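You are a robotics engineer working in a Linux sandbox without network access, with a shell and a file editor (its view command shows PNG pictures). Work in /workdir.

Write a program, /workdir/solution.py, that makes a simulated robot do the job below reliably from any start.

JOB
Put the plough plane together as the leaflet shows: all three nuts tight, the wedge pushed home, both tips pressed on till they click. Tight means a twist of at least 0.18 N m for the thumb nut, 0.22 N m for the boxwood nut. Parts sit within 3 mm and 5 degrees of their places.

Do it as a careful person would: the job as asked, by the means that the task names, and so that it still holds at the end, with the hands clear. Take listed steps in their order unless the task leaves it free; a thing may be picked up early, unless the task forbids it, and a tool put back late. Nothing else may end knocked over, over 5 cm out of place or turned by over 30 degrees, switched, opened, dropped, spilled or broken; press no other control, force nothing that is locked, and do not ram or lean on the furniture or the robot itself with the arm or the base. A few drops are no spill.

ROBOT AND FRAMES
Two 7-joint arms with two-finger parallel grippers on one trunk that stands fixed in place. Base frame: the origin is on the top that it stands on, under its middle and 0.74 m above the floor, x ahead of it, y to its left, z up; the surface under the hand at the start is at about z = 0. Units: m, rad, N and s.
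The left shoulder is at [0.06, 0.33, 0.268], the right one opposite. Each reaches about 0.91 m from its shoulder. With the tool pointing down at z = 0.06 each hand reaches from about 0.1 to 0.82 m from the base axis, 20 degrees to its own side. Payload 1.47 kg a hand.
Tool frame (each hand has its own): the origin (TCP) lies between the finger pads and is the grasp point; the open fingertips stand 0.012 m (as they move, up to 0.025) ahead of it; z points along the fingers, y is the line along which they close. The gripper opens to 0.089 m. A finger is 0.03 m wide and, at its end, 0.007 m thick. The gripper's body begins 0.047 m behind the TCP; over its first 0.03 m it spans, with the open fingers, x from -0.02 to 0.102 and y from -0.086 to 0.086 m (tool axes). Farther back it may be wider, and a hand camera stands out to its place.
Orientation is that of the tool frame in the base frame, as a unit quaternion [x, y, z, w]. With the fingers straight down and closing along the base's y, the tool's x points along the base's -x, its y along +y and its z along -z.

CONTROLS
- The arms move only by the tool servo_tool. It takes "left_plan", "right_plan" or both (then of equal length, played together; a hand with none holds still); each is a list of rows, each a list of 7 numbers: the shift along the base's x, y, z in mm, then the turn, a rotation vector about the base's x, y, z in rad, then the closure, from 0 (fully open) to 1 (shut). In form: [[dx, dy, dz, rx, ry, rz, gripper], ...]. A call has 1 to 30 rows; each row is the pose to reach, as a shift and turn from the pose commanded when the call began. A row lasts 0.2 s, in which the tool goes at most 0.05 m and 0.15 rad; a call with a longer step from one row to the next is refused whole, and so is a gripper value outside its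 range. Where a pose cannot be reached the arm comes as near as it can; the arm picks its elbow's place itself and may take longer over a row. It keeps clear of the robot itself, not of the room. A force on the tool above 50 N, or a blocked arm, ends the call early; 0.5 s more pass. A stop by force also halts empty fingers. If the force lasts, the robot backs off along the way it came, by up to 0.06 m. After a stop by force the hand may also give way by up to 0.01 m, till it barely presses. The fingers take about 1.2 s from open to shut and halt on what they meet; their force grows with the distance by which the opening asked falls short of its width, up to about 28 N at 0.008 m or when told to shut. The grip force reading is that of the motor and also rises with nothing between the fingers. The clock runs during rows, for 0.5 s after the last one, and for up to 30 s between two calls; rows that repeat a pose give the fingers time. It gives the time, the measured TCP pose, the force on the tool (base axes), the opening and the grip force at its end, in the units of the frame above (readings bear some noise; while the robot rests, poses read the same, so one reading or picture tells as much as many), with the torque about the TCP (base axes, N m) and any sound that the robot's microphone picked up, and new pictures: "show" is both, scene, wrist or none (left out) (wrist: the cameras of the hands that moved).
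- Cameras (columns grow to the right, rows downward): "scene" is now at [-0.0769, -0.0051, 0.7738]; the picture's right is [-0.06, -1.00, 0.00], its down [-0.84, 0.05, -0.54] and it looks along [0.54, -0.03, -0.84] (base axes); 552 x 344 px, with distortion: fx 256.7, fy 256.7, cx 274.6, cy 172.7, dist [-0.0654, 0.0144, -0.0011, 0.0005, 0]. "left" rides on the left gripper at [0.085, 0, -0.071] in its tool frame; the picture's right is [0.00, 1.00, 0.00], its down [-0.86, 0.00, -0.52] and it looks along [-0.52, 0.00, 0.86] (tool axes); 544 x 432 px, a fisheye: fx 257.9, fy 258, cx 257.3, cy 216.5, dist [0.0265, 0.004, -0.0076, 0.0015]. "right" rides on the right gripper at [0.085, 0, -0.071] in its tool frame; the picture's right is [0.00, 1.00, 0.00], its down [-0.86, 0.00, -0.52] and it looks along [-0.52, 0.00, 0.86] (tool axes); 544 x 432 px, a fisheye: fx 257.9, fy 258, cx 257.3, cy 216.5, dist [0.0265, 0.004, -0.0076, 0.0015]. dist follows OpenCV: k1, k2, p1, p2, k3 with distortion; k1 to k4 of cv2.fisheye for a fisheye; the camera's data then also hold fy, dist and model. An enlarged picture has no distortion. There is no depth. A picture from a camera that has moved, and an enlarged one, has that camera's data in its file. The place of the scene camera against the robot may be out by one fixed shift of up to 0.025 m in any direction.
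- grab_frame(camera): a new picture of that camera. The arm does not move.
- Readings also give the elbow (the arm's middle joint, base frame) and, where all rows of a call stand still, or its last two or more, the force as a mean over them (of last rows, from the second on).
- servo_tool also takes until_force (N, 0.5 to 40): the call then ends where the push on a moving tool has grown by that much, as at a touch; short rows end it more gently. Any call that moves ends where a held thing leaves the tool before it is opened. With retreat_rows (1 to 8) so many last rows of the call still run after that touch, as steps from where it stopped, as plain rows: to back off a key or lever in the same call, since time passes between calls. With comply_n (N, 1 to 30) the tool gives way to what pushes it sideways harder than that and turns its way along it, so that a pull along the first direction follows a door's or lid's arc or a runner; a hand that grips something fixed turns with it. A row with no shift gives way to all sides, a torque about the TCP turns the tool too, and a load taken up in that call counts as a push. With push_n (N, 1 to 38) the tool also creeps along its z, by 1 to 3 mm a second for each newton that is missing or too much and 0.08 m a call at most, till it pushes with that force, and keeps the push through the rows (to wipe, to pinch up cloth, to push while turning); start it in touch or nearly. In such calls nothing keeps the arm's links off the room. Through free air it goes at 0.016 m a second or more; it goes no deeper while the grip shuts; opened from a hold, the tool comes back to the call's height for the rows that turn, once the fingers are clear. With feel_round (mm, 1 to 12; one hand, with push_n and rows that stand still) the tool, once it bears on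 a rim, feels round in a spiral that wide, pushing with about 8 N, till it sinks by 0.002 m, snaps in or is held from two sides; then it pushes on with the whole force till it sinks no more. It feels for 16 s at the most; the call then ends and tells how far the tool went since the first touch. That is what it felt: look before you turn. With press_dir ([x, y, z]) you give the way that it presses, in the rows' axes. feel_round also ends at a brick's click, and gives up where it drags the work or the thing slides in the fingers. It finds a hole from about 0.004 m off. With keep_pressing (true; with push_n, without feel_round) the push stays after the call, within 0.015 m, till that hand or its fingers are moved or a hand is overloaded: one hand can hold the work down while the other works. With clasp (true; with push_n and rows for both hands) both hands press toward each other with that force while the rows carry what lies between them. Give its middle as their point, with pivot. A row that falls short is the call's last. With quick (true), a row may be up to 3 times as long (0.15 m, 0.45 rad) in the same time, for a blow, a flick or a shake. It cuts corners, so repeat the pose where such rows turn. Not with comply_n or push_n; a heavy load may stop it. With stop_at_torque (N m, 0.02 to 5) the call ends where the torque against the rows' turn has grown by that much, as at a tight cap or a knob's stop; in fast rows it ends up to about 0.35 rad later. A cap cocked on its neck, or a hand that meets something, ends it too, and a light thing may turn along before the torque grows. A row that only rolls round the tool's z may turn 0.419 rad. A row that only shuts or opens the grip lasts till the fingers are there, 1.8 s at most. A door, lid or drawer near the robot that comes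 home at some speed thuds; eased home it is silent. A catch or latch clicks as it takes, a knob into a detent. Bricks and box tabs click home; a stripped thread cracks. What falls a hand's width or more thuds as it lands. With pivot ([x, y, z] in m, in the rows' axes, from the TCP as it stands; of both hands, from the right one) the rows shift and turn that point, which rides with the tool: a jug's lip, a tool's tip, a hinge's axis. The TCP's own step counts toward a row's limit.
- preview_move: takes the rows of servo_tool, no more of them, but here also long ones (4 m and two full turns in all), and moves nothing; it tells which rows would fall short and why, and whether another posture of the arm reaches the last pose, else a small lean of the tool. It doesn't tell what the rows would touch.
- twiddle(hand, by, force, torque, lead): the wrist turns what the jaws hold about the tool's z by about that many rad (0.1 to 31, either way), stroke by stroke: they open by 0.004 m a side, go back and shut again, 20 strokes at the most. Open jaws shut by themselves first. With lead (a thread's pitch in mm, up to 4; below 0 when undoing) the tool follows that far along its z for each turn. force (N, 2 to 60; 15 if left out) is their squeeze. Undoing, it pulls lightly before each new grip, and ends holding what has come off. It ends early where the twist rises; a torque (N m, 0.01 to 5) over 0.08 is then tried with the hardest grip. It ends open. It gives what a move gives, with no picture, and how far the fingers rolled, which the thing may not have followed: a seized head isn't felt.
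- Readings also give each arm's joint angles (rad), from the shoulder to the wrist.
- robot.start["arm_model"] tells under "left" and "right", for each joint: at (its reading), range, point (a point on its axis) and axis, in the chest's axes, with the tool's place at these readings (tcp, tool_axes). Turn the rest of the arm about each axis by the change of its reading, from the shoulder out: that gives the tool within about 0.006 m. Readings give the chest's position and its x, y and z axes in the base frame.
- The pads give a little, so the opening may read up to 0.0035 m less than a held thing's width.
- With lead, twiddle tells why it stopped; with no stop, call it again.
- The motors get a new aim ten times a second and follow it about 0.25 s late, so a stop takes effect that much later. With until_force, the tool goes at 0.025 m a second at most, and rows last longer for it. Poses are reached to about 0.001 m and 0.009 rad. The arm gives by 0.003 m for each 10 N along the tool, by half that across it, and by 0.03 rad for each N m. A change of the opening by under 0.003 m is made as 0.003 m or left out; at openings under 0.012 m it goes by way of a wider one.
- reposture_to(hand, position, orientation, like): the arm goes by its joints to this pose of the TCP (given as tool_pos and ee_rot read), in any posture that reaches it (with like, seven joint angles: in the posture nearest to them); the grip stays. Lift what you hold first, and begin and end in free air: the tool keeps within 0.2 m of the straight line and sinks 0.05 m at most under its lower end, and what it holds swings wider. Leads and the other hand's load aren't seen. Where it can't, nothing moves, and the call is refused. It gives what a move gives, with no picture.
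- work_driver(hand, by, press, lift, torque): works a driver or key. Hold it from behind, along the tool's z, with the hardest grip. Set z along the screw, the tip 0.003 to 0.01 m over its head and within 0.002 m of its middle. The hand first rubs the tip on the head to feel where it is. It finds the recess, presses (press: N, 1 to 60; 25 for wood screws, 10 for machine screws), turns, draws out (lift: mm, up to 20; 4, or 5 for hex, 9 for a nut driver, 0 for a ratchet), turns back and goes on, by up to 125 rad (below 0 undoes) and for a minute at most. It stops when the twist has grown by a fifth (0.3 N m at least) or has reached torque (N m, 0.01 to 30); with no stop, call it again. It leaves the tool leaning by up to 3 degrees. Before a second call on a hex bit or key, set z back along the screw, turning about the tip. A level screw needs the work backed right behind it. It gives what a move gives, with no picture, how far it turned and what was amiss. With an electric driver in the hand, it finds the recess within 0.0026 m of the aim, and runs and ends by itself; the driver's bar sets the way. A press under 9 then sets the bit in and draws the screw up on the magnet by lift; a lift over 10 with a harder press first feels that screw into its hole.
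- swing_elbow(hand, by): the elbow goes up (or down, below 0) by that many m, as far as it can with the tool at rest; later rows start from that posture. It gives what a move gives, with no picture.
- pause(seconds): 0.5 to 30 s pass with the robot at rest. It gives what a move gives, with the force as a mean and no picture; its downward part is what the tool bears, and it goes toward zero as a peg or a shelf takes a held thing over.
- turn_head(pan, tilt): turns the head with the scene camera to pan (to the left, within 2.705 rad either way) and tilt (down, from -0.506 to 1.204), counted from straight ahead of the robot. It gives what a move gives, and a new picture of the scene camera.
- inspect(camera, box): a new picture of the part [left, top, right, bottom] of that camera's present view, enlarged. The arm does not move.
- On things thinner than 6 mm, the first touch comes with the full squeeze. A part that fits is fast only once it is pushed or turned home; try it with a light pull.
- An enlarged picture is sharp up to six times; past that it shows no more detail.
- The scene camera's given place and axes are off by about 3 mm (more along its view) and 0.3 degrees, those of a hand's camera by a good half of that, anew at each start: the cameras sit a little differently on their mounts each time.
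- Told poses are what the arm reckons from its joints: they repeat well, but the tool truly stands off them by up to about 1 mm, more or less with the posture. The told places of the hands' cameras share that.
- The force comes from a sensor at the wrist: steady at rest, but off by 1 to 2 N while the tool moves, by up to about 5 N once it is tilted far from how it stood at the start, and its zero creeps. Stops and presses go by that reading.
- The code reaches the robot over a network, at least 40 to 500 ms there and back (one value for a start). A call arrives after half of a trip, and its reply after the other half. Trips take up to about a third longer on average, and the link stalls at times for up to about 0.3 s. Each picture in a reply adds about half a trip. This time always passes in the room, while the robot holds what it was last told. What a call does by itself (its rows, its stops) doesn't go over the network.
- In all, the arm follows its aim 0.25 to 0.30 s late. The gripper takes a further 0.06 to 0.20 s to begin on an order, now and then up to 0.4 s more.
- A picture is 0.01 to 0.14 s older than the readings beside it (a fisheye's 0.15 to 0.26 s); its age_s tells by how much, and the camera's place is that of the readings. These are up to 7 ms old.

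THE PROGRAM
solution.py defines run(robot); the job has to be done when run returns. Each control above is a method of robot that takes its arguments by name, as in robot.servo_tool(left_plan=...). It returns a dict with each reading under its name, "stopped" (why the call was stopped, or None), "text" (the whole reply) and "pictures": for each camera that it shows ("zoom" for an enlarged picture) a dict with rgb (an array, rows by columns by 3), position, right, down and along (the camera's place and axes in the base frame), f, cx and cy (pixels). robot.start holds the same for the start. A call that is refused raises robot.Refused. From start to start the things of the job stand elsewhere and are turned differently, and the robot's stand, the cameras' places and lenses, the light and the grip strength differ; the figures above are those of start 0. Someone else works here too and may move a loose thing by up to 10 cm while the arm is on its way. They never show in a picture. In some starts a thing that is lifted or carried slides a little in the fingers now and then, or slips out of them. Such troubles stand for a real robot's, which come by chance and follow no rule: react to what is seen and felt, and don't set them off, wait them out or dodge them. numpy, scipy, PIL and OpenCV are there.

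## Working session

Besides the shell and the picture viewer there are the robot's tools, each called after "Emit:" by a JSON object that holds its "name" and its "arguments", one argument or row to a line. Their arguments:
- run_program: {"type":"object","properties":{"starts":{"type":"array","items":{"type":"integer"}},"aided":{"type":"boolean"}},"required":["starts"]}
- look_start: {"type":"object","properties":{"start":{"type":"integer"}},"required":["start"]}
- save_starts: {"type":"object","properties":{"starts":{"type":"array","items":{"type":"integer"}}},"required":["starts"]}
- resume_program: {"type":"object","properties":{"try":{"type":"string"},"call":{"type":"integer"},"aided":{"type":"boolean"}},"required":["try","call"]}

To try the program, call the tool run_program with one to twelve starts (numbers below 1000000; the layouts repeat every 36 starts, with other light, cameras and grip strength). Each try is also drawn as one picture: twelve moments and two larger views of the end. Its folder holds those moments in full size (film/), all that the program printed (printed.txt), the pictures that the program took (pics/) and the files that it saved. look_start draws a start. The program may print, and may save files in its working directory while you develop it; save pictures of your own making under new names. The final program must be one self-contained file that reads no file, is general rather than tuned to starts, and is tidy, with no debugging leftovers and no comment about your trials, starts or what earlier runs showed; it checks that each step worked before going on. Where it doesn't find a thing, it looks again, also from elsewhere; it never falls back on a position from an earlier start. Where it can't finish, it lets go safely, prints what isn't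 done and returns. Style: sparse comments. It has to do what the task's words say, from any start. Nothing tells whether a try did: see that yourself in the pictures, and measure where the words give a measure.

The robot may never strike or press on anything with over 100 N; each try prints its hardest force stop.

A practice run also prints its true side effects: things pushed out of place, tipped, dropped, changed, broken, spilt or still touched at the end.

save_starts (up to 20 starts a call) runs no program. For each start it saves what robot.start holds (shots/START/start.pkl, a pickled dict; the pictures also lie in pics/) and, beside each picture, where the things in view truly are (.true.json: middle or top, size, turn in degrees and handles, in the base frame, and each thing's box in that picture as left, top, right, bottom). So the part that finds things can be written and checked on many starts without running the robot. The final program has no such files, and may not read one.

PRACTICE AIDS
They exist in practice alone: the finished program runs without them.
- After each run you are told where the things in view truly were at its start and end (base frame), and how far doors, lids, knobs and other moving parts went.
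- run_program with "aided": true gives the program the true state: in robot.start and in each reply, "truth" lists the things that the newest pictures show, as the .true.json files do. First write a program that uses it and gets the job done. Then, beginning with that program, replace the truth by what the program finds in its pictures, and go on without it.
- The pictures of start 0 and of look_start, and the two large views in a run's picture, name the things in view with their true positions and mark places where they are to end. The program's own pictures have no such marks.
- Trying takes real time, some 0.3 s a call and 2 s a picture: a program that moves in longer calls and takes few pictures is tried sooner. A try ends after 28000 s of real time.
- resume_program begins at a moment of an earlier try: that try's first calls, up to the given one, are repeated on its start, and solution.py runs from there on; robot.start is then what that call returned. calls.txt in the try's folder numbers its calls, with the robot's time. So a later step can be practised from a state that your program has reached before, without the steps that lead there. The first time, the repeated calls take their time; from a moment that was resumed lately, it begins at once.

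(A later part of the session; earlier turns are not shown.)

```bash
cd /workdir && cat dev/c_rig.py
```

```text
class Room:
    """What stands on and round the table."""

    def __init__(self):
        self.fence = self.rack = self.leaflet = None
        self.parts, self.lost = [], []

    def shapes(self, *skip):
        fixed = [(FENCE, self.fence), (RACK, self.rack), (LEAFLET, self.leaflet), (MAST, Pose())]
        return [(shape, pose) for shape, pose in fixed if pose is not None and shape not in skip] + [
            (part.kind.shape, part.pose) for part in self.parts if part not in skip]

    def mislaid(self, kind):
        """Whether a part of this kind has gone astray, and so may have fallen over."""
        return any(part.kind is kind for part in self.lost)

    def forget(self, part):
        self.parts.remove(part)
        self.lost.append(part)

    def far_things(self, points):
        """Distance to the head's mast, the walls and the leaflet, whose foot the fingers may come closer to."""
        mast = [drum_distance(points, np.zeros(3), .053, .05), drum_distance(points, np.zeros(3), .046, .09),
                box_distance(points, Pose(), [-.13, -.027, .08], [.076, .027, .105])]
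        d = [np.min(mast, 0) + 0.006, rod_distance(points, [0, 0, .1], [-.17, 0, .75], .025), points[..., 0] + 0.28]
        if self.fence is not None:
            d.append(WALL - self.fence.inv()(points)[..., 1])
        if self.leaflet is not None:
            x, y, z = np.moveaxis(self.leaflet.inv()(points), -1, 0)
            slope = -y * np.cos(LEAFLET_LEAN) + z * np.sin(LEAFLET_LEAN)
            face = np.stack([np.abs(x) - .22, slope + np.interp(z, [.01, .07], [.012, -.001]), z - .267], -1)
            d.append(norm(np.maximum(face, 0)) + np.minimum(face.max(-1), 0))
        return np.min(d, 0)

    def near_things(self, points, skip=None, table=True):
        """Distance to the table, the jig, the rack and the parts."""
        d = [points[..., 2] + (0 if table else 1)]
        if self.fence is not None:
            d += [box_distance(points, self.fence, low, high) for low, high in FENCE_BOXES]
            d += [drum_distance(points, self.fence([x, 0, 0]), .008, ARM_TOP) for x in (-ARM_X, ARM_X)]
        if self.rack is not None:
            d += [box_distance(points, self.rack, low, high) for low, high in RACK_BOXES]
            d += [drum_distance(points, self.rack(peg.p * [1, 1, 0]), .0073, .023) for peg in PEGS]
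        d += [part.distance(points) for part in self.parts if part is not skip and not part.held]
        return np.min(d, 0)


SWERVES = grid([0, -0.015, 0.015], [0, -0.015, 0.015], [0, -0.13, 0.13])


class Rig:
    """The robot, with moves that are checked against the room before they are made."""

    def __init__(self, robot):
        self.robot = robot
        self.state = dict(robot.start)
        chest = np.array(self.state["chest position"])
        self.arms = {h: Arm(self.state["arm_model"][h], chest, side) for h, side in zip(HANDS, (1, -1))}
        self.room = Room()
        self.aim = {h: self.reading(h) for h in HANDS}
        self.closure = {h: 0.0 for h in HANDS}
        self.load = {h: np.zeros((0, 4)) for h in HANDS}
        self.lens = {name: View(picture) for name, picture in self.state["pictures"].items()}
        self.lens_error = {name: np.zeros(3) for name in self.lens}
        self.least_width = {h: -1.0 for h in HANDS}
        self.clicked, self.refused = False, []
        self.resting = {h: (arm.centres[:4], arm.radii[:4]) for h, arm in self.arms.items()}

    def call(self, name, **arguments):
        try:
            reply = getattr(self.robot, name)(**arguments)
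        except self.robot.Refused as refusal:
            raise Failed(f"{name} was refused: {refusal}")
        if "left_tool_pos" in reply:
            self.state = dict(reply)
        self.clicked |= "heard: snap" in reply["text"]
        debug_call(self, name, arguments, reply)  #DBG
        return reply

    def reading(self, h):
        return Pose(self.state[h + "_tool_pos"], Rotation.from_quat(self.state[h + "_ee_rot"]).as_matrix())

    def pose(self, h):
        """Where the tool was last sent, which is steadier than its reading."""
        return self.aim[h]

    def joints(self, h):
        return np.array(self.state[h + "_joint angles"])

    def width(self, h):
        return self.state[h + "_grip_width"]

    def force(self, h):
        return np.array(self.state[h + "_force"])

    def twist(self, h):
        return self.state[h + "_ft_torque"][2]

    def row(self, h, pose, width=None):
        if width is not None:
            self.closure[h] = float(np.clip(1 - width / OPEN, 0, 1))
        here = self.pose(h)
        return [*map(float, (pose.p - here.p) / MM), *map(float, rotvec(pose.m @ here.m.T)), self.closure[h]]

    def servo(self, h, rows, **options):
        here = self.pose(h)
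        reply = self.call("servo_tool", **{h + "_plan": rows}, **options)
        way, reading = [here] + [here.turned(row[3:6]).shifted(np.array(row[:3]) * MM) for row in rows], self.reading(h)
        self.aim[h] = reading if reply["stopped"] else way[-1]
        if "on the row" in str(reply["stopped"]):
            self.aim[h] = min((x for a, b in zip(way, way[1:]) for x in steps(a, b, 0.0002)), key=lambda x: norm(x.p - reading.p))
        off, angle = self.aim[h].gap(reading)
        if off > 0.015 or angle > 0.05:
            self.aim[h] = reading
        self.check_hold(h)
        return reply

    def check_hold(self, h):
        if self.width(h) < self.least_width[h]:
            raise Failed("the part slipped out of the fingers")

    def follow(self, h, poses, **options):
        while poses:
            here = self.pose(h)
            count = next((i for i, x in enumerate(poses[:30]) if here.gap(x)[1] > 2.8), 30)
            lead = steps(here, poses[0], 0.048, 0.145)
            batch, poses = (lead + poses[1:count])[:30], (lead + poses[1:count])[30:] + poses[count:]
            reply = self.servo(h, [self.row(h, x) for x in batch], **options)
            if reply["stopped"]:
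                break
        return reply

    def move(self, h, goal, step=0.04, rest=0, **options):
        return self.follow(h, steps(self.pose(h), goal, step) + [goal] * rest, **options)

    def shift(self, h, by, **options):
        return self.move(h, self.pose(h).shifted(by), **options)

    def grip(self, h, width):
        return self.servo(h, [self.row(h, self.pose(h), width)])

    def view(self, h, picture):
        """A hand camera's picture; its place also tells the tool's place better than the plain reading does."""
        view, tool = View(picture), self.reading(h)
        tool = self.aim[h] = tool.shifted(view.pose.p - tool(CAMERA.p))
        view.pose = view.pose.shifted(tool.m @ self.lens_error[h])
        view.blockers = [(hand_shape(self.width(h)), tool)]
        return view

    def zoom(self, camera, point, size):
        """An enlarged picture that takes in `size` round a point."""
        lens = self.lens[camera]
        lens.pose = self.pose(camera) * CAMERA if camera in HANDS else lens.told.shifted(self.lens_error[camera])
        frame = vec(*lens.rgb.shape[1::-1])
        half = np.minimum(size / 2 / lens.pixel(point), frame / 2)
        middle = np.clip(lens.project(point), half, frame - half)
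        picture = self.call("inspect", camera=camera, box=[int(x) for x in (*(middle - half), *(middle + half))])["pictures"]["zoom"]
        debug_picture(self, camera, picture)  #DBG
        if camera in HANDS:
            return self.view(camera, picture)
        view = View(picture)
        view.pose = view.pose.shifted(self.lens_error[camera])
        return view

    def turn_head(self, pan, tilt):
        self.lens["scene"] = View(self.call("turn_head", pan=pan, tilt=tilt)["pictures"]["scene"])

    def balls(self, hands=HANDS):
        """The arms and the sockets behind their feet, as far as they may hide something."""
        sockets = [[*self.arms[h].shoulder[:2] - [0.08, 0], 0.05, 0.07] for h in HANDS]
        return np.vstack([sockets, *(np.c_[self.body(h)] for h in hands)])

    def hand_points(self, h, p, m, width=None, laden=True):
        balls = hand_balls(self.width(h) if width is None else width)
        balls = np.vstack([balls, self.load[h]]) if laden else balls
        return np.einsum("nab,kb->nka", m, balls[:, :3]) + p[:, None], balls[:, 3]

    def body(self, h):
        here = self.pose(h)
        points, radii = self.hand_points(h, *stacked([here]))
        return np.vstack([self.arms[h].balls(self.joints(h))[0], points[0]]), np.r_[self.arms[h].radii, radii]

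    def clearance(self, h, q, width=None, other=True):
        """Least room to spare for each posture, leaving out the small things that the fingers work among.

        The other arm counts as it stands or, without `other`, as it will when it is parked.
        """
        arm = self.arms[h]
        links = arm.balls(q)
        hand, radii = self.hand_points(h, *arm.forward(q), width)
        points, radii = np.concatenate([links[:, 4:], hand], 1), np.r_[arm.radii[4:], radii]
        room = [(self.room.far_things(points) - radii).min(1),
                (self.room.near_things(links[:, 7:]) - arm.radii[7:]).min(1)]
        outer = 12
        own = norm(points[:, outer:, None] - links[:, None, :7]) - radii[outer:, None] - arm.radii[:7]
        room.append(own.min((1, 2)))
        centres, sizes = self.body(opposite(h)) if other else self.resting[opposite(h)]
        big = sizes > 0.007
        room.append((norm(points[:, :, None] - centres[big]) - radii[:, None] - sizes[big]).min((1, 2)) - 0.01)
        return np.min(room, 0)

    def way_clearance(self, h, p, m):
        points, radii = self.hand_points(h, p, m)
        return (self.room.near_things(points) - radii).min(1)

    def hand_clearance(self, h, p, m, width, skip=None):
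        """Room to spare between the bare hand and what stands on the table, which itself may be grazed."""
        points, radii = self.hand_points(h, p, m, width, False)
        spare = (self.room.near_things(points, skip, False) - radii).min(1)
        return np.where((points[..., 2] - radii).min(1) > -0.0015, spare, -1.0)

    def trace(self, h, q, poses):
        """The postures that the servo would pass through, or None if it would fall short."""
        arm, out = self.arms[h], []
        for x in poses:
            new, miss = arm.solve(q, x.p, x.m[None], steps=5)
            if miss[0] > 1e-3 or arm.leeway(new) < min(0, 1.2 * arm.leeway(q)) or np.abs(new - q).max() > 0.6:
                return None
            q = new
            out.append(new[0])
        return np.array(out)

    def safe(self, h, q, margin=0.012):
        if q is None:
            return False
        now = self.clearance(h, self.joints(h))[0]
        return self.clearance(h, q).min() >= min(margin, now - 0.006)

    def climb(self, h, pose, q):
        """For each of some heights, the steps that get hand and load there; they swerve where the arm is cramped."""
        arm, path, out = self.arms[h], [], {}
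        points, radii = self.hand_points(h, *stacked([pose]))
        bottom = (points[0, :, 2] - radii).min()
        for height in (.05, .14, .22, .3):
            while bottom < height - 0.005:
                for swerves in (SWERVES[:1], SWERVES):
                    options = [pose.shifted([x, y, 0.02]).turned(UP * turn) for x, y, turn in swerves]
                    postures, miss = arm.solve(np.tile(q, (len(options), 1)), *stacked(options), steps=5)
                    cost = (6 * np.maximum(0, 0.028 - self.clearance(h, postures)) + 0.3 * np.maximum(0, 0.75 - postures[:, 3])
                            + 20 * miss + norm(swerves * [1, 1, 0.1]))
                    if cost[0] < 0.012:
                        break
                    for share in (0.5, 1):
                        cost[1:] += self.way_clearance(h, *stacked([pose.toward(x, share) for x in options]))[1:] < 0.002
                pose, q, bottom = options[np.argmin(cost)], postures[np.argmin(cost)], bottom + 0.02
                path.append(pose)
            out[height] = list(path) or [pose]
        return out

    def plan(self, h, goal, then=()):
        """Legs that lead clear of everything to the goal, in a posture that also allows the poses in `then`."""
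        arm, here, q0 = self.arms[h], self.pose(h), self.joints(h)
        sequel = [x for a, b in zip([goal, *then], then) for x in steps(a, b, 0.03, 0.3)]
        if here.gap(goal)[0] < 0.09 and here.gap(goal)[1] < 0.5 and norm((goal.p - here.p)[:2]) < 0.015:
            path = steps(here, goal)
            if self.safe(h, self.trace(h, q0, path + sequel)):
                return [("servo", path)]
        starts = {}
        for height, rise in self.climb(h, here, q0).items():
            first = self.trace(h, q0, rise)
            if self.safe(h, first):
                starts[height] = rise[-1], hastened(here, rise), first[-1]
        ends = {height: (rise[-1], hastened(rise[-1], rise[-2::-1] + [goal]))
                for height, rise in self.climb(h, goal, arm.postures([goal])[0][0]).items()}
        pairs = sorted(((a, b) for a in starts for b in ends), key=lambda pair: sum(pair) + 0.1 * abs(pair[0] - pair[1]))
        for by_joints in (False, True):
            for a, b in pairs:
                (start, rise, q), (end, fall) = starts[a], ends[b]
                for swivel in (0.0, 0.45, -0.45, 0.9) if by_joints else (0.0,):
                    q1, sound = arm.postures([end], swivel)
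                    if not sound[0] or by_joints and any(norm(q1[0] - x) < 0.01 for x in self.refused):
                        continue
                    sweep = np.linspace(q, q1[0], 60)
                    p, m = arm.forward(sweep)
                    t = np.linspace(0, 1, len(p))[:, None]
                    line = start.p + t * (end.p - start.p)
                    if by_joints:
                        if (self.way_clearance(h, p, m).min() > 0.04 and norm(p - line).max() < 0.19 and self.safe(h, sweep, 0.015)
                                and self.safe(h, self.trace(h, q1, fall + sequel))):
                            return [("servo", rise), ("joints", end, q1[0]), ("servo", fall)]
                        continue
                    for track in (line, p + (1 - t) * (start.p - p[0])):
                        track[:, 2] = np.maximum(track[:, 2], line[:, 2])
                        if self.way_clearance(h, track, m).min() < 0.012:
                            continue
                        path = rise + thinned([Pose(*x) for x in zip(track, m)]) + fall
                        trace = self.trace(h, q0, path + sequel)
                        if self.safe(h, trace) and abs(trace[len(path) - 1, 2]) < 0.9:
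                            return [("servo", path)]
        return None

    def reposture(self, h, goal, joints):
        """Go to a pose by the joints; tells whether that went smoothly."""
        try:
            reply = self.call("reposture_to", hand=h, position=goal.p.tolist(), like=joints.tolist(),
                              orientation=Rotation.from_matrix(goal.m).as_quat().tolist())
        except Failed:
            self.refused.append(joints)
            return False
        self.aim[h] = self.reading(h)
        self.check_hold(h)
        return not reply["stopped"]

    def travel(self, h, goal, then=(), legs=None):
        for attempt in range(4):
            legs = legs if legs and not attempt else self.plan(h, goal, then)
            if legs is None:
                raise Awkward(f"the {h} arm has no clear way")
            for kind, *leg in legs:
                if kind == "joints":
                    if not self.reposture(h, *leg):
                        break
                elif (len(legs) == 1 or self.pose(h).gap(leg[0][-1])[0] > 0.003) and self.follow(h, leg[0])["stopped"]:
                    break
            off, angle = self.reading(h).gap(goal)
            if off < 0.004 and angle < 0.03:
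                self.refused = []
                return
        raise Failed(f"the {h} hand did not arrive")


def opposite(h):
    return HANDS[h == "left"]


def steps(a, b, step=0.045, turn=0.135):
    off, angle = a.gap(b)
    n = int(np.ceil(max(off / step, angle / turn, 1e-6)))
    return [a.toward(b, i / n) for i in range(1, n + 1)]


def hastened(start, poses):
    """The same path, with short steps in one straight line joined in pairs."""
    out = [start]
    for x, after in zip(poses, poses[1:]):
        if max(out[-1].toward(after, 0.5).gap(x)) > 1e-5 or out[-1].gap(after)[0] > 0.045 or out[-1].gap(after)[1] > 0.14:
            out.append(x)
    return out[1:] + poses[-1:]


def thinned(poses):
    """The same path in even steps that each fit one row."""
    cost = np.cumsum([0] + [max(np.array(a.gap(b)) / (0.044, 0.132)) + 1e-9 for a, b in zip(poses, poses[1:])])
    marks = np.interp(np.linspace(0, cost[-1], int(cost[-1]) + 2)[1:], cost, np.arange(len(poses)))
    return [poses[min(int(t), len(poses) - 2)].toward(poses[min(int(t), len(poses) - 2) + 1], t - min(int(t), len(poses) - 2))
            for t in marks]
```

```bash
cd /workdir && sed -n 1,420p dev/h_job.py
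```

```text
# ---------------------------------------------------------------- the hands

class Hands:
    """Parks and moves the two arms, one at a time."""

    def __init__(self, robot):
        self.rig = Rig(robot)
        self.room = self.rig.room
        self.hand = None
        self.parked, self.calibrated = set(), set()
        self.grasp = self.carried = None
        self.chance = np.random.default_rng(0)

    @property
    def free_hand(self):
        """The hand that is farther from the wall."""
        return min(HANDS, key=lambda h: self.room.fence.inv()(self.rig.arms[h].shoulder)[1])

    def park(self, h):
        if h in self.parked:
            return
        rig, arm = self.rig, self.rig.arms[h]
        bearings = arm.side * vec(0.6, 0.3, 0, 0.9, -0.25, 1.3, 1.7)
        spots = [Pose(arm.shoulder + reach * level(b) + rise * UP, pointing(b))
                 for reach, rise in ((0.33, 0.17), (0.36, 0.09)) for b in bearings]
        costs = rate(rig, h, spots, OPEN) + 0.08 * np.arange(len(spots))
        self.go(h, [(spots[i], ()) for i in np.argsort(costs) if costs[i] < np.inf])
        self.parked.add(h)
        rig.resting[h] = rig.body(h)

    def use(self, h):
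        self.park(opposite(h))
        if h not in self.calibrated and h in self.parked:
            self.calibrate(h)
        self.parked.discard(h)
        self.hand = h

    def calibrate(self, h):
        """Find how the hand's camera truly sits, from where it sees the open fingertips."""
        rig = self.rig
        if rig.width(h) < OPEN - 0.002:
            rig.grip(h, OPEN)
        views = [rig.zoom(h, rig.pose(h)([0, y, 0.003]), 0.06) for y in (-0.047, 0.047)]
        tool = rig.pose(h)
        for view in views:
            view.blockers = []
        axes = tool.m @ CAMERA.m
        seen, support = best_of(fit(views, fingertip_shape(0.0888), tool.shifted(axes[:, 2] * depth), 0.007, rise=0.003, axes=axes)
                                for depth in (0, 0.003, -0.003, 0.006, -0.006))
        log('calib', h, -tool.inv()(seen.p) / MM, support)  #DBG
        if support > 0.75:
            rig.lens_error[h] = -tool.inv()(seen.p)
            self.calibrated.add(h)

    def go(self, h, options):
        """Travel to the first goal to which there is a clear way, and tell which it was."""
        rig, shoulder = self.rig, self.rig.arms[h].shoulder
        bearing = heading(self.room.fence.p - shoulder)
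        for via in (None, Pose((shoulder + 0.42 * level(bearing)) * [1, 1, 0] + 0.22 * UP, pointing(bearing))):
            if via is not None and options:
                log('via')  #DBG
                dump(self, 'noway', h=h, options=[((g.p, g.m), [(x.p, x.m) for x in then]) for g, then in options])  #DBG
                rig.travel(h, via)
            for i, (goal, then) in enumerate(options[:8]):
                legs = rig.plan(h, goal, then)
                if legs:
                    rig.travel(h, goal, then, legs)
                    return i
        raise Awkward(f"the {h} arm has no clear way")

    def look_out(self, point):
        """Pictures of a place from well above it, with the hand that gets there best."""
        rig, options = self.rig, {}
        for h in HANDS:
            poses = [Pose(point * [1, 1, 0] + 0.2 * UP - back * level(a), pointing(a, -lean))
                     for back, lean in ((0, 0), (-0.05, 0.1), (0.15, -0.6)) for a in ROUND[::2]]
            costs = rate(rig, h, poses, OPEN) + 0.02 * np.arange(len(poses)) + (h != self.hand) * 0.3 + (h != self.free_hand) * 0.4
            options[costs.min()] = h, [(poses[i], ()) for i in np.argsort(costs) if costs[i] < np.inf]
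        h, goals = options[min(options)]
        self.use(h)
        self.go(h, goals)
        spots = flat(point, heading(rig.pose(h).m[:, 0]))(grid([-.09, .09], [-.1, .1], [0]))
        return [rig.zoom(h, spot, 0.23) for spot in spots]


# ---------------------------------------------------------------- looking

NEEDED = {STOCK: 1, COLLAR: 2, NUT: 2, WASHER: 2, STOP: 1, THUMB: 1, WEDGE: 1, TIP: 2}


class Eyes(Hands):
    """Keeps the room's picture up to date."""

    def find_fence(self):
        """Find the fence with the head's camera, and set that camera right by those of the hands."""
        rig, room = self.rig, self.room
        seen = next(filter(None, (self.spot_fence(pan) for pan in (None, 0.0, 0.5, -0.5))), None)
        if seen is None:
            raise Failed("the fence is nowhere to be seen")
        room.fence = flat(seen.p * [1, 1, 0], seen.yaw)
        fits = [fit([rig.zoom(h, room.fence.p, 0.36)], FENCE, room.fence, 0.03, 0.02) for h in HANDS]
        log('fence', seen.p, [(x.p, round(s, 2)) for x, s in fits])  #DBG
        places = [pose.p for pose, support in fits if support > 0.55]
        if not places:
            pose, support = fit(self.look_out(room.fence.p), FENCE, room.fence, 0.03, 0.02)
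            places = [pose.p if support > 0.4 else room.fence.p]
        room.fence = flat(np.mean(places, 0), seen.yaw)
        rig.lens_error["scene"] = room.fence.p - seen.p

    def spot_fence(self, pan):
        rig = self.rig
        if pan is not None:
            rig.turn_head(pan, 1.0)
        chart = Chart([rig.lens["scene"]], vec(0.45, 0, 0), 0.6, 0.004)
        for pose in chart.scan(FENCE, turns(80), chart.spots(chart.tint["red"], 0.012), 3, 0.04):
            view = rig.zoom("scene", pose.p, 0.3)
            pose = fit([view], FENCE, pose, 0.012, 0.08)[0]
            pose, support = fit([view], FENCE, pose, 0.004, 0.01, rise=0.015)
            if support > 0.55:
                return pose

    def missing(self):
        counts = {kind: count - sum(p.kind is kind for p in self.room.parts) for kind, count in NEEDED.items()}
        return {kind: count for kind, count in counts.items() if count > 0}

    def survey(self, wide=False):
        """Look the table over with the head's camera, the arms out of the way."""
        rig, room = self.rig, self.room
        for h in (opposite(self.free_hand), self.free_hand):
            self.park(h)
        spots = grid([-.36, -.12, .12, .36], [-.55, -.18, .18, .55] if wide else [-.18, .18], [0])
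        spots = flat(room.fence.p, heading(rig.lens["scene"].told.m[:, 2]))(spots)
        views = [rig.zoom("scene", spot, 0.3) for spot in spots if room.far_things(spot + 0.3 * UP) > -0.1]
        balls = rig.balls()
        if room.leaflet is None:
            chart = Chart(views, room.fence([0, 0.25, 0]), 0.75, 0.004, room.shapes(), balls)
            rests = [flat([0, 0, 0], room.fence.yaw + a) for a in np.arange(-0.3, 0.31, 0.02)]
            pose, support = fixture(chart, LEAFLET, rests, room.fence(grid(np.arange(-.3, .3, .008), np.arange(.12, .32, .008), [0])))
            log('leaflet', pose and pose.p, support)  #DBG
            room.leaflet = pose if support > 0.45 else None
        if room.rack is None:
            chart = Chart(views, room.fence.p, 0.5, 0.0025, room.shapes(), balls)
            pose, support = fixture(chart, RACK, turns(80, [0.055, 0, 0]), chart.spots(chart.tint["red"] | chart.tint["yellow"], 0.008))
            log('rack', pose and pose.p, support)  #DBG
            room.rack = pose if support > 0.45 else None
        self.notice(views, room.fence.p, 0.75 if wide else 0.55, balls)

    def notice(self, views, middle, half, balls):
        """Add the missing parts that these pictures show."""
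        room = self.room
        for peg in (room.rack * peg for peg in PEGS if room.rack is not None):
            if WASHER in self.missing() and all(norm(p.pose.p - peg.p) > 0.01 for p in room.parts):
                pose, support = best_of(fit([v], WASHER.shape, peg, 0.005) for v in views if v.inside(v.project(peg.p), 15))
                room.parts += [Part(WASHER, pose)] * bool(support > 0.6)
        detect(views, middle, half, self.missing(), room, balls)
        log('noticed', *[f'{p.kind.name} {p.pose.p / MM} {getattr(p, "support", 0):.2f};' for p in room.parts if not p.fitted], 'missing', [k.name for k in self.missing()])  #DBG

    def search(self, near=None, kind=None):
        """Look from one place after another till no part of this kind, or none at all, is missing."""
        rig, room = self.rig, self.room
        away = unit((room.fence.p - rig.lens["scene"].told.p) * [1, 1, 0])
        hidden_places = [room.fence.p + 0.17 * away, vec(0.17, 0, 0)]
        everywhere = room.fence(grid([0, -.28, .28], [.13, -.15], [0]))
        for place in [near] * (near is not None) + ["table", *hidden_places] + ["wide", *everywhere] * (kind is not None):
            if not (kind in self.missing() if kind else self.missing()):
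                return
            try:
                if isinstance(place, str):
                    self.survey(place == "wide")
                else:
                    self.notice(self.look_out(place), place, 0.25, rig.balls([opposite(self.hand)]))
            except Failed as trouble:
                print(f"Could not look there: {trouble}.")

    def lose(self, part, why):
        self.room.forget(part)
        raise Missing(part, why)

    def close_look(self, part):
        """Measure a part that lies under the hand, and its neighbours."""
        rig, room, kind, h = self.rig, self.room, part.kind, self.hand
        view = rig.zoom(h, part.middle, max(0.125, 2 * kind.radius + 0.05))
        pose, support = fit([view], kind.shape, part.pose, 0.011, 0.12 * kind.spins(part.pose), others=room.shapes(part))
        if kind is STOP or room.mislaid(kind):
            pose, support = self.lie_of(part, view, pose)
        log('look', kind.name, (pose.p - part.pose.p) / MM, np.degrees(wrap(pose.yaw - part.pose.yaw)), support, 'tilt', np.degrees(np.arccos(np.clip(pose.m[2, 2], -1, 1))), truth_note(rig, kind, pose))  #DBG
        overlay(view, 'look', [(kind.shape, pose, room.shapes(part))])  #DBG
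        if support < 0.45:
            self.lose(part, "is not where it was")
        part.pose = pose
        for other in room.parts:
            if other is not part and not other.fitted and other.distance(part.corners).min() < 0.04:
                pose, support = fit([view], other.kind.shape, other.pose, 0.006, 0.03 * other.kind.spins(other.pose), others=room.shapes(other))
                other.pose = pose if support > 0.55 else other.pose

    def lie_of(self, part, view, pose):
        """The pose of a part that may be propped up on something, or have fallen over, and its support."""
        room, kind, others = self.room, part.kind, self.room.shapes(part)
        cell = {STOCK: 0.0017, TIP: 0.0007}.get(kind, 0.0012)
        chart = Chart([view], part.middle, kind.radius + 0.075, cell, room.shapes(part, RACK, *room.parts))
        spots = part.middle * [1, 1, 0] + grid(*[np.arange(-.036, .037, 2 * cell)] * 2, [0])

        def judged(guess, loose):
            for reach in (0.004, 0.002) if loose else (0.006,):
                guess, support = fit([view], kind.shape, guess, reach, 0.12 * kind.spins(guess), 0.006 * loose, 0.2 * loose, others, whole=0.7)
            support -= 0.7 * borrowed([view], kind.shape, guess, others)
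            contact = min(room.near_things(guess(kind.corners), part, not loose).min(), room.far_things(guess(kind.corners)).min())
            log('   lie', loose, np.degrees(np.arccos(np.clip(guess.m[2, 2], -1, 1))), support, contact / MM)  #DBG
            return guess, support * (-0.005 - 0.002 * loose < contact < 0.02) - 0.06 * loose - 0.03 * Part(kind, guess).fallen

        guesses = [flat(pose(kind.middle) * [1, 1, 0], pose.yaw) * kind.laid(np.eye(3))] + [pose] * part.fallen
        for rests in lies(kind, cell, True) if room.mislaid(kind) else ():
            guesses += chart.scan(kind.shape, rests, spots[norm((spots - part.middle)[:, :2]) < 0.02], 3, 0.004)
        fits = [judged(guess, False) for guess in guesses]
        enough = 0.72 if kind is STOP else 0.6
        if best_of(fits)[1] < enough:
            fits += [judged(guess, True) for guess in [pose, *chart.scan(kind.shape, propped(kind), spots, 5, 0.004)]]
        if best_of(fits)[1] < enough and room.mislaid(kind):
            fits += [judged(guess, True) for guess in chart.rank(kind.shape, askew(kind), spots, 16)]
        return best_of(fits)


# ---------------------------------------------------------------- taking and carrying

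class Carrier(Eyes):
    def take(self, part, choose):
        """Pick the part up with the best of the grasps that `choose` offers."""
        rig = self.rig
        for attempt in range(4):
            options = choose()
            if not options:
                raise Failed(f"no hand can get at the {part.kind.name}")
            h, expected = options[0].hand, part.pose
            options = [g for g in options if g.hand == h]
            self.use(h)
            try:
                grasp = options[self.go(h, [(backed(part.pose * g.tool), [part.pose * g.tool]) for g in options])]
            except Awkward:
                part.balks[h] += 1
                raise
            if abs(rig.width(h) - grasp.width - SLACK) > 0.002:
                rig.grip(h, grasp.width + SLACK)
            if not blind(self.room, part, [part.pose * grasp.tool])[0]:
                self.close_look(part)
            goal = part.pose * grasp.tool
            off, angle = expected.gap(part.pose)
            if off < 0.012 and angle < 0.12 and rate(rig, h, [goal], grasp.width + SLACK, part)[0] < np.inf:
                break
        else:
            raise Failed(f"the {part.kind.name} cannot be made out")
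        reply = rig.follow(h, steps(rig.pose(h), backed(goal, 0.03)) + steps(backed(goal, 0.03), goal, 0.006), until_force=6)
        if not reply["stopped"]:
            rig.grip(h, 0)
        if not 0.75 * grasp.width - 0.002 < rig.width(h) < grasp.width + 0.003:
            rig.grip(h, max(rig.width(h) + 0.004, grasp.width + SLACK))
            rig.move(h, backed(goal))
            self.lose(part, "was not caught by the fingers")
        self.carried, self.grasp, part.held = part, grasp, True
        balls = part.kind.balls()
        rig.load[h] = np.c_[grasp.tool.inv()(balls[:, :3]), balls[:, 3]]
        rig.least_width[h] = 0.75 * grasp.width - 0.002

    def let_go(self, slack=SLACK):
        rig, h, part = self.rig, self.hand, self.carried
        part.pose, part.held = rig.pose(h) * self.grasp.tool.inv(), False
        rig.load[h], rig.least_width[h], self.carried = np.zeros((0, 4)), -1.0, None
        rig.grip(h, self.grasp.width + slack)
        return part

    def put_down(self, worth):
        """Set the part down on a free spot; `worth` tells what it would cost to take it up from there."""
        rig, room, h, grasp, kind = self.rig, self.room, self.hand, self.grasp, self.carried.kind
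        lie, margin, slack = (grasp.lie, 0.05, WIDE) if grasp.lie else (Pose(), 0.028, SLACK)
        tool, rest = lie * grasp.tool, lie if kind.upset(-lie.m[2]) > 0.5 else Pose()
        origin = rig.pose(h) * tool.inv()

        def aside(pose):
            return pose.shifted(-0.045 * bool(grasp.lie) * pose.m[:, 2] * [1, 1, 0])

        spots = room.fence(grid(np.arange(-.36, .37, .03), np.arange(-.24, .2, .03), [0]))
        spots = spots[np.argsort(0.5 * norm(spots - origin.p) + np.abs(norm(spots - rig.arms[self.free_hand].shoulder) - 0.56))]
        found, outline = [], lie(kind.corners[::len(kind.corners) // 40 + 1])
        for spot in spots:
            places = [flat(spot, origin.yaw + turn) for turn in (0, .5, -.5, 1, -1, 1.5, -1.5, 2.2, -2.2, 3)]
            points = np.array([x(outline) for x in places])
            free = (room.near_things(points, table=False).min(1) > margin) & (room.far_things(points).min(1) > margin + 0.022)
            places = [x for x, ok in zip(places, free) if ok]
            if not places or any(norm(spot - x.p) < 0.05 for _, x in found):
                continue
            costs = rate(rig, h, [x * tool for x in places], grasp.width + slack) + 0.03 * np.arange(len(places))
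            found += [(0.4 * costs[i] + worth(Part(kind, places[i] * rest)), places[i]) for i in np.argsort(costs)[:2] if costs[i] < np.inf]
            if len(found) > 15 or any(cost < 0.8 for cost, _ in found):
                break
        places = [x for _, x in sorted(found, key=lambda pair: pair[0])]
        while places:
            place = places.pop(self.go(h, [((x * tool).shifted(0.025 * UP), [x * tool, aside(x * tool)]) for x in places]))
            goal = place * tool
            rig.move(h, goal.shifted(-0.001 * UP), 0.004, until_force=4)
            if (rig.pose(h).p - goal.p)[2] < 0.008:
                part = self.let_go(slack)
                part.pose = place * lie
                if grasp.lie:
                    rig.move(h, aside(rig.pose(h)), 0.008)
                rig.move(h, backed(rig.pose(h)))
                if grasp.lie:
                    room.forget(part)
                    self.search(place.p, kind)
                return
        raise Failed(f"there is no free spot for the {kind.name}")


# ---------------------------------------------------------------- the job

class Seat:
    """Where a part belongs in the fence's frame, from where it gets there, and how it is begun and finished."""

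    def __init__(self, kind, place, depth, begin, finish, yaw=0.0, way=UP):
        self.kind, self.pose, self.depth, self.way = kind, flat(place, yaw), depth, way
        self.begin, self.finish = begin, finish
        self.on_stock = kind in (STOP, THUMB, WEDGE)
        self.part = self.place = self.sweep = self.hub = None
        self.tries = self.starts = 0


class Thread:
    """How far a nut runs, its pitch, and the twists at which it is snug, just tight enough and well tight."""

    def __init__(self, run, pitch, snug, least, tight):
        self.run, self.pitch, self.snug, self.least, self.tight = run, pitch, snug, least, tight


THREADS = {THUMB: Thread(0.0062, 0.001, 0.08, 0.19, 0.25), NUT: Thread(0.0102, 0.0018, 0.1, 0.24, 0.3)}
SWEEPS = np.radians([300, 240, 210, 180, 120])
NUDGES = vec([0, 0], [1, 0], [-1, 0], [0, 1], [0, -1], [2, 0], [-2, 0], [3, 0], [-3, 0])
WEDGE_YAW = np.radians(-49.6)


class Job(Carrier):
    def __init__(self, robot):
        super().__init__(robot)
        slide, screw = (self.slide_on, self.tamp), (self.start_nut, self.tighten)

        def on_arms(kind, z, steps):
            return [Seat(kind, [x, 0, z], ARM_TOP - z, *steps) for x in (-ARM_X, ARM_X)]

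        self.stock = Seat(STOCK, [0, -0.002, STOCK_SEAT], ARM_TOP - STOCK_SEAT, *slide)
        self.seats = [*on_arms(COLLAR, COLLAR_SEAT, slide), self.stock,
                      Seat(STOP, [0, -0.004, STOCK_TOP - 0.003], 0.013, *slide),
                      Seat(THUMB, [0, -0.004, STOCK_TOP + 0.0027], 0.0073, *screw),
                      *on_arms(WASHER, STOCK_TOP, slide), *on_arms(NUT, STOCK_TOP + 0.004, screw),
                      Seat(WEDGE, [0.0259, -0.0221, STOCK_SEAT + 0.0095], 0.057, self.enter_wedge, self.drive_wedge, WEDGE_YAW, level(WEDGE_YAW)),
                      *on_arms(TIP, TIP_SEAT, (self.set_tip, self.press_tip))]

    # ------------------------------------------------------------ choosing

    def seatings(self, grasp, seat):
        """The tool's poses with the part on its seat, best first: each with its cost and the turn that a nut gets from there."""
        fence, h = self.room.fence, grasp.hand
        poses = [fence * seat.pose * flat([0, 0, 0], yaw) * grasp.tool for yaw in (ROUND if seat.kind.round else [0])]
        costs = rate(self.rig, h, [x.shifted(fence.m @ seat.way * 0.014) for x in poses], grasp.width + SLACK)
        out = [(cost, x, 0.0) for cost, x in zip(costs, poses)]
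        if seat.kind in THREADS:
            bearing = heading(poses[0].p - self.rig.arms[h].shoulder)
            out = []
            for (i, x), sweep in ((a, b) for a in enumerate(poses) for b in SWEEPS):
                ends = heading(x.m[:, 0]) - vec(0, sweep)
                clear_of_shoe = seat.kind is not THUMB or np.abs(np.cos(ends - fence.yaw)).max() < 0.53
                if clear_of_shoe and abs(wrap(ends.mean() - bearing)) + sweep / 2 < 2.9:
                    out.append((costs[i - int(sweep / 2 / ROUND[1])] + 0.1 * (SWEEPS[0] - sweep), x, sweep))
        return sorted((option for option in out if option[0] < np.inf), key=lambda option: option[0])

    def direct_grasps(self, part, seat):
        """Grasps from which the part can go straight to its seat, with their costs."""
        stances = STANCES[:1] if seat.kind in THREADS else [s for s in STANCES if abs(s[0]) <= 0.3]
        out, known = [], {}
        for cost, g in [] if part.fallen else grasps(self.rig, part, part.kind.grips, stances)[:40]:
            key = g.hand, g.stance
            if key not in known:
                known[key] = min([option[0] for option in self.seatings(g, seat)], default=np.inf)
            out.append((cost + known[key] + 0.15 * (g.hand != self.hand), g))
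        return [pair for pair in sorted(out, key=lambda pair: pair[0]) if pair[0] < 2.5]

    def shuffled(self, options, seat):
        """The grasps in the order of their costs, less strictly so after each failure."""
        return [g for _, g in sorted(options, key=lambda pair: pair[0] + 0.3 * seat.tries * self.chance.random())]

    def shelve(self, kind):
        """Put the carried part where it can well be taken for its seat."""
        seat = next(s for s in self.seats if s.kind is kind and s.part is None)

        def worth(part):
            return min([cost for cost, _ in (pinches(self.rig, part) if part.fallen else self.direct_grasps(part, seat))], default=9)

        try:
            self.put_down(worth)
        except Awkward:
            if self.rig.pose(self.hand)(self.grasp.tool.inv().p)[2] < 0.02:
                self.abandon()
            raise

    def any_grasps(self, part):
        """Grasps that do for moving a part that lies awkwardly, or in the way, to a better spot."""
        return pinches(self.rig, part) if part.fallen else grasps(self.rig, part, part.kind.grips + part.kind.rough, STANCES)

    def pick(self, seat):
        """Get a part for this seat into a hand, or at least nearer to that."""
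        room, kind = self.room, seat.kind
        if not any(p.kind is kind and not p.fitted for p in room.parts):
            self.search(kind=kind)
        loose = [p for p in room.parts if not p.fitted]
        part = min((p for p in loose if p.kind is kind), key=lambda p: norm(p.pose.p - room.fence.p), default=None)
        if part is None:
            raise Hopeless(f"no {kind.name} is to be seen")
        apart = {p: p.distance(part.corners).min() for p in loose if p is not part}
        neighbours = sorted((p for p in apart if apart[p] < 0.04), key=apart.get)
        leaning = [p for p in neighbours if apart[p] < 0.005 and p.pose.tilt > 0.06 and self.any_grasps(p)]
        direct = self.direct_grasps(part, seat)
        log('== pick', kind.name, part.pose.p, [(round(c, 2), g.hand, g.stance[1:]) for c, g in direct[:2]])  #DBG
```

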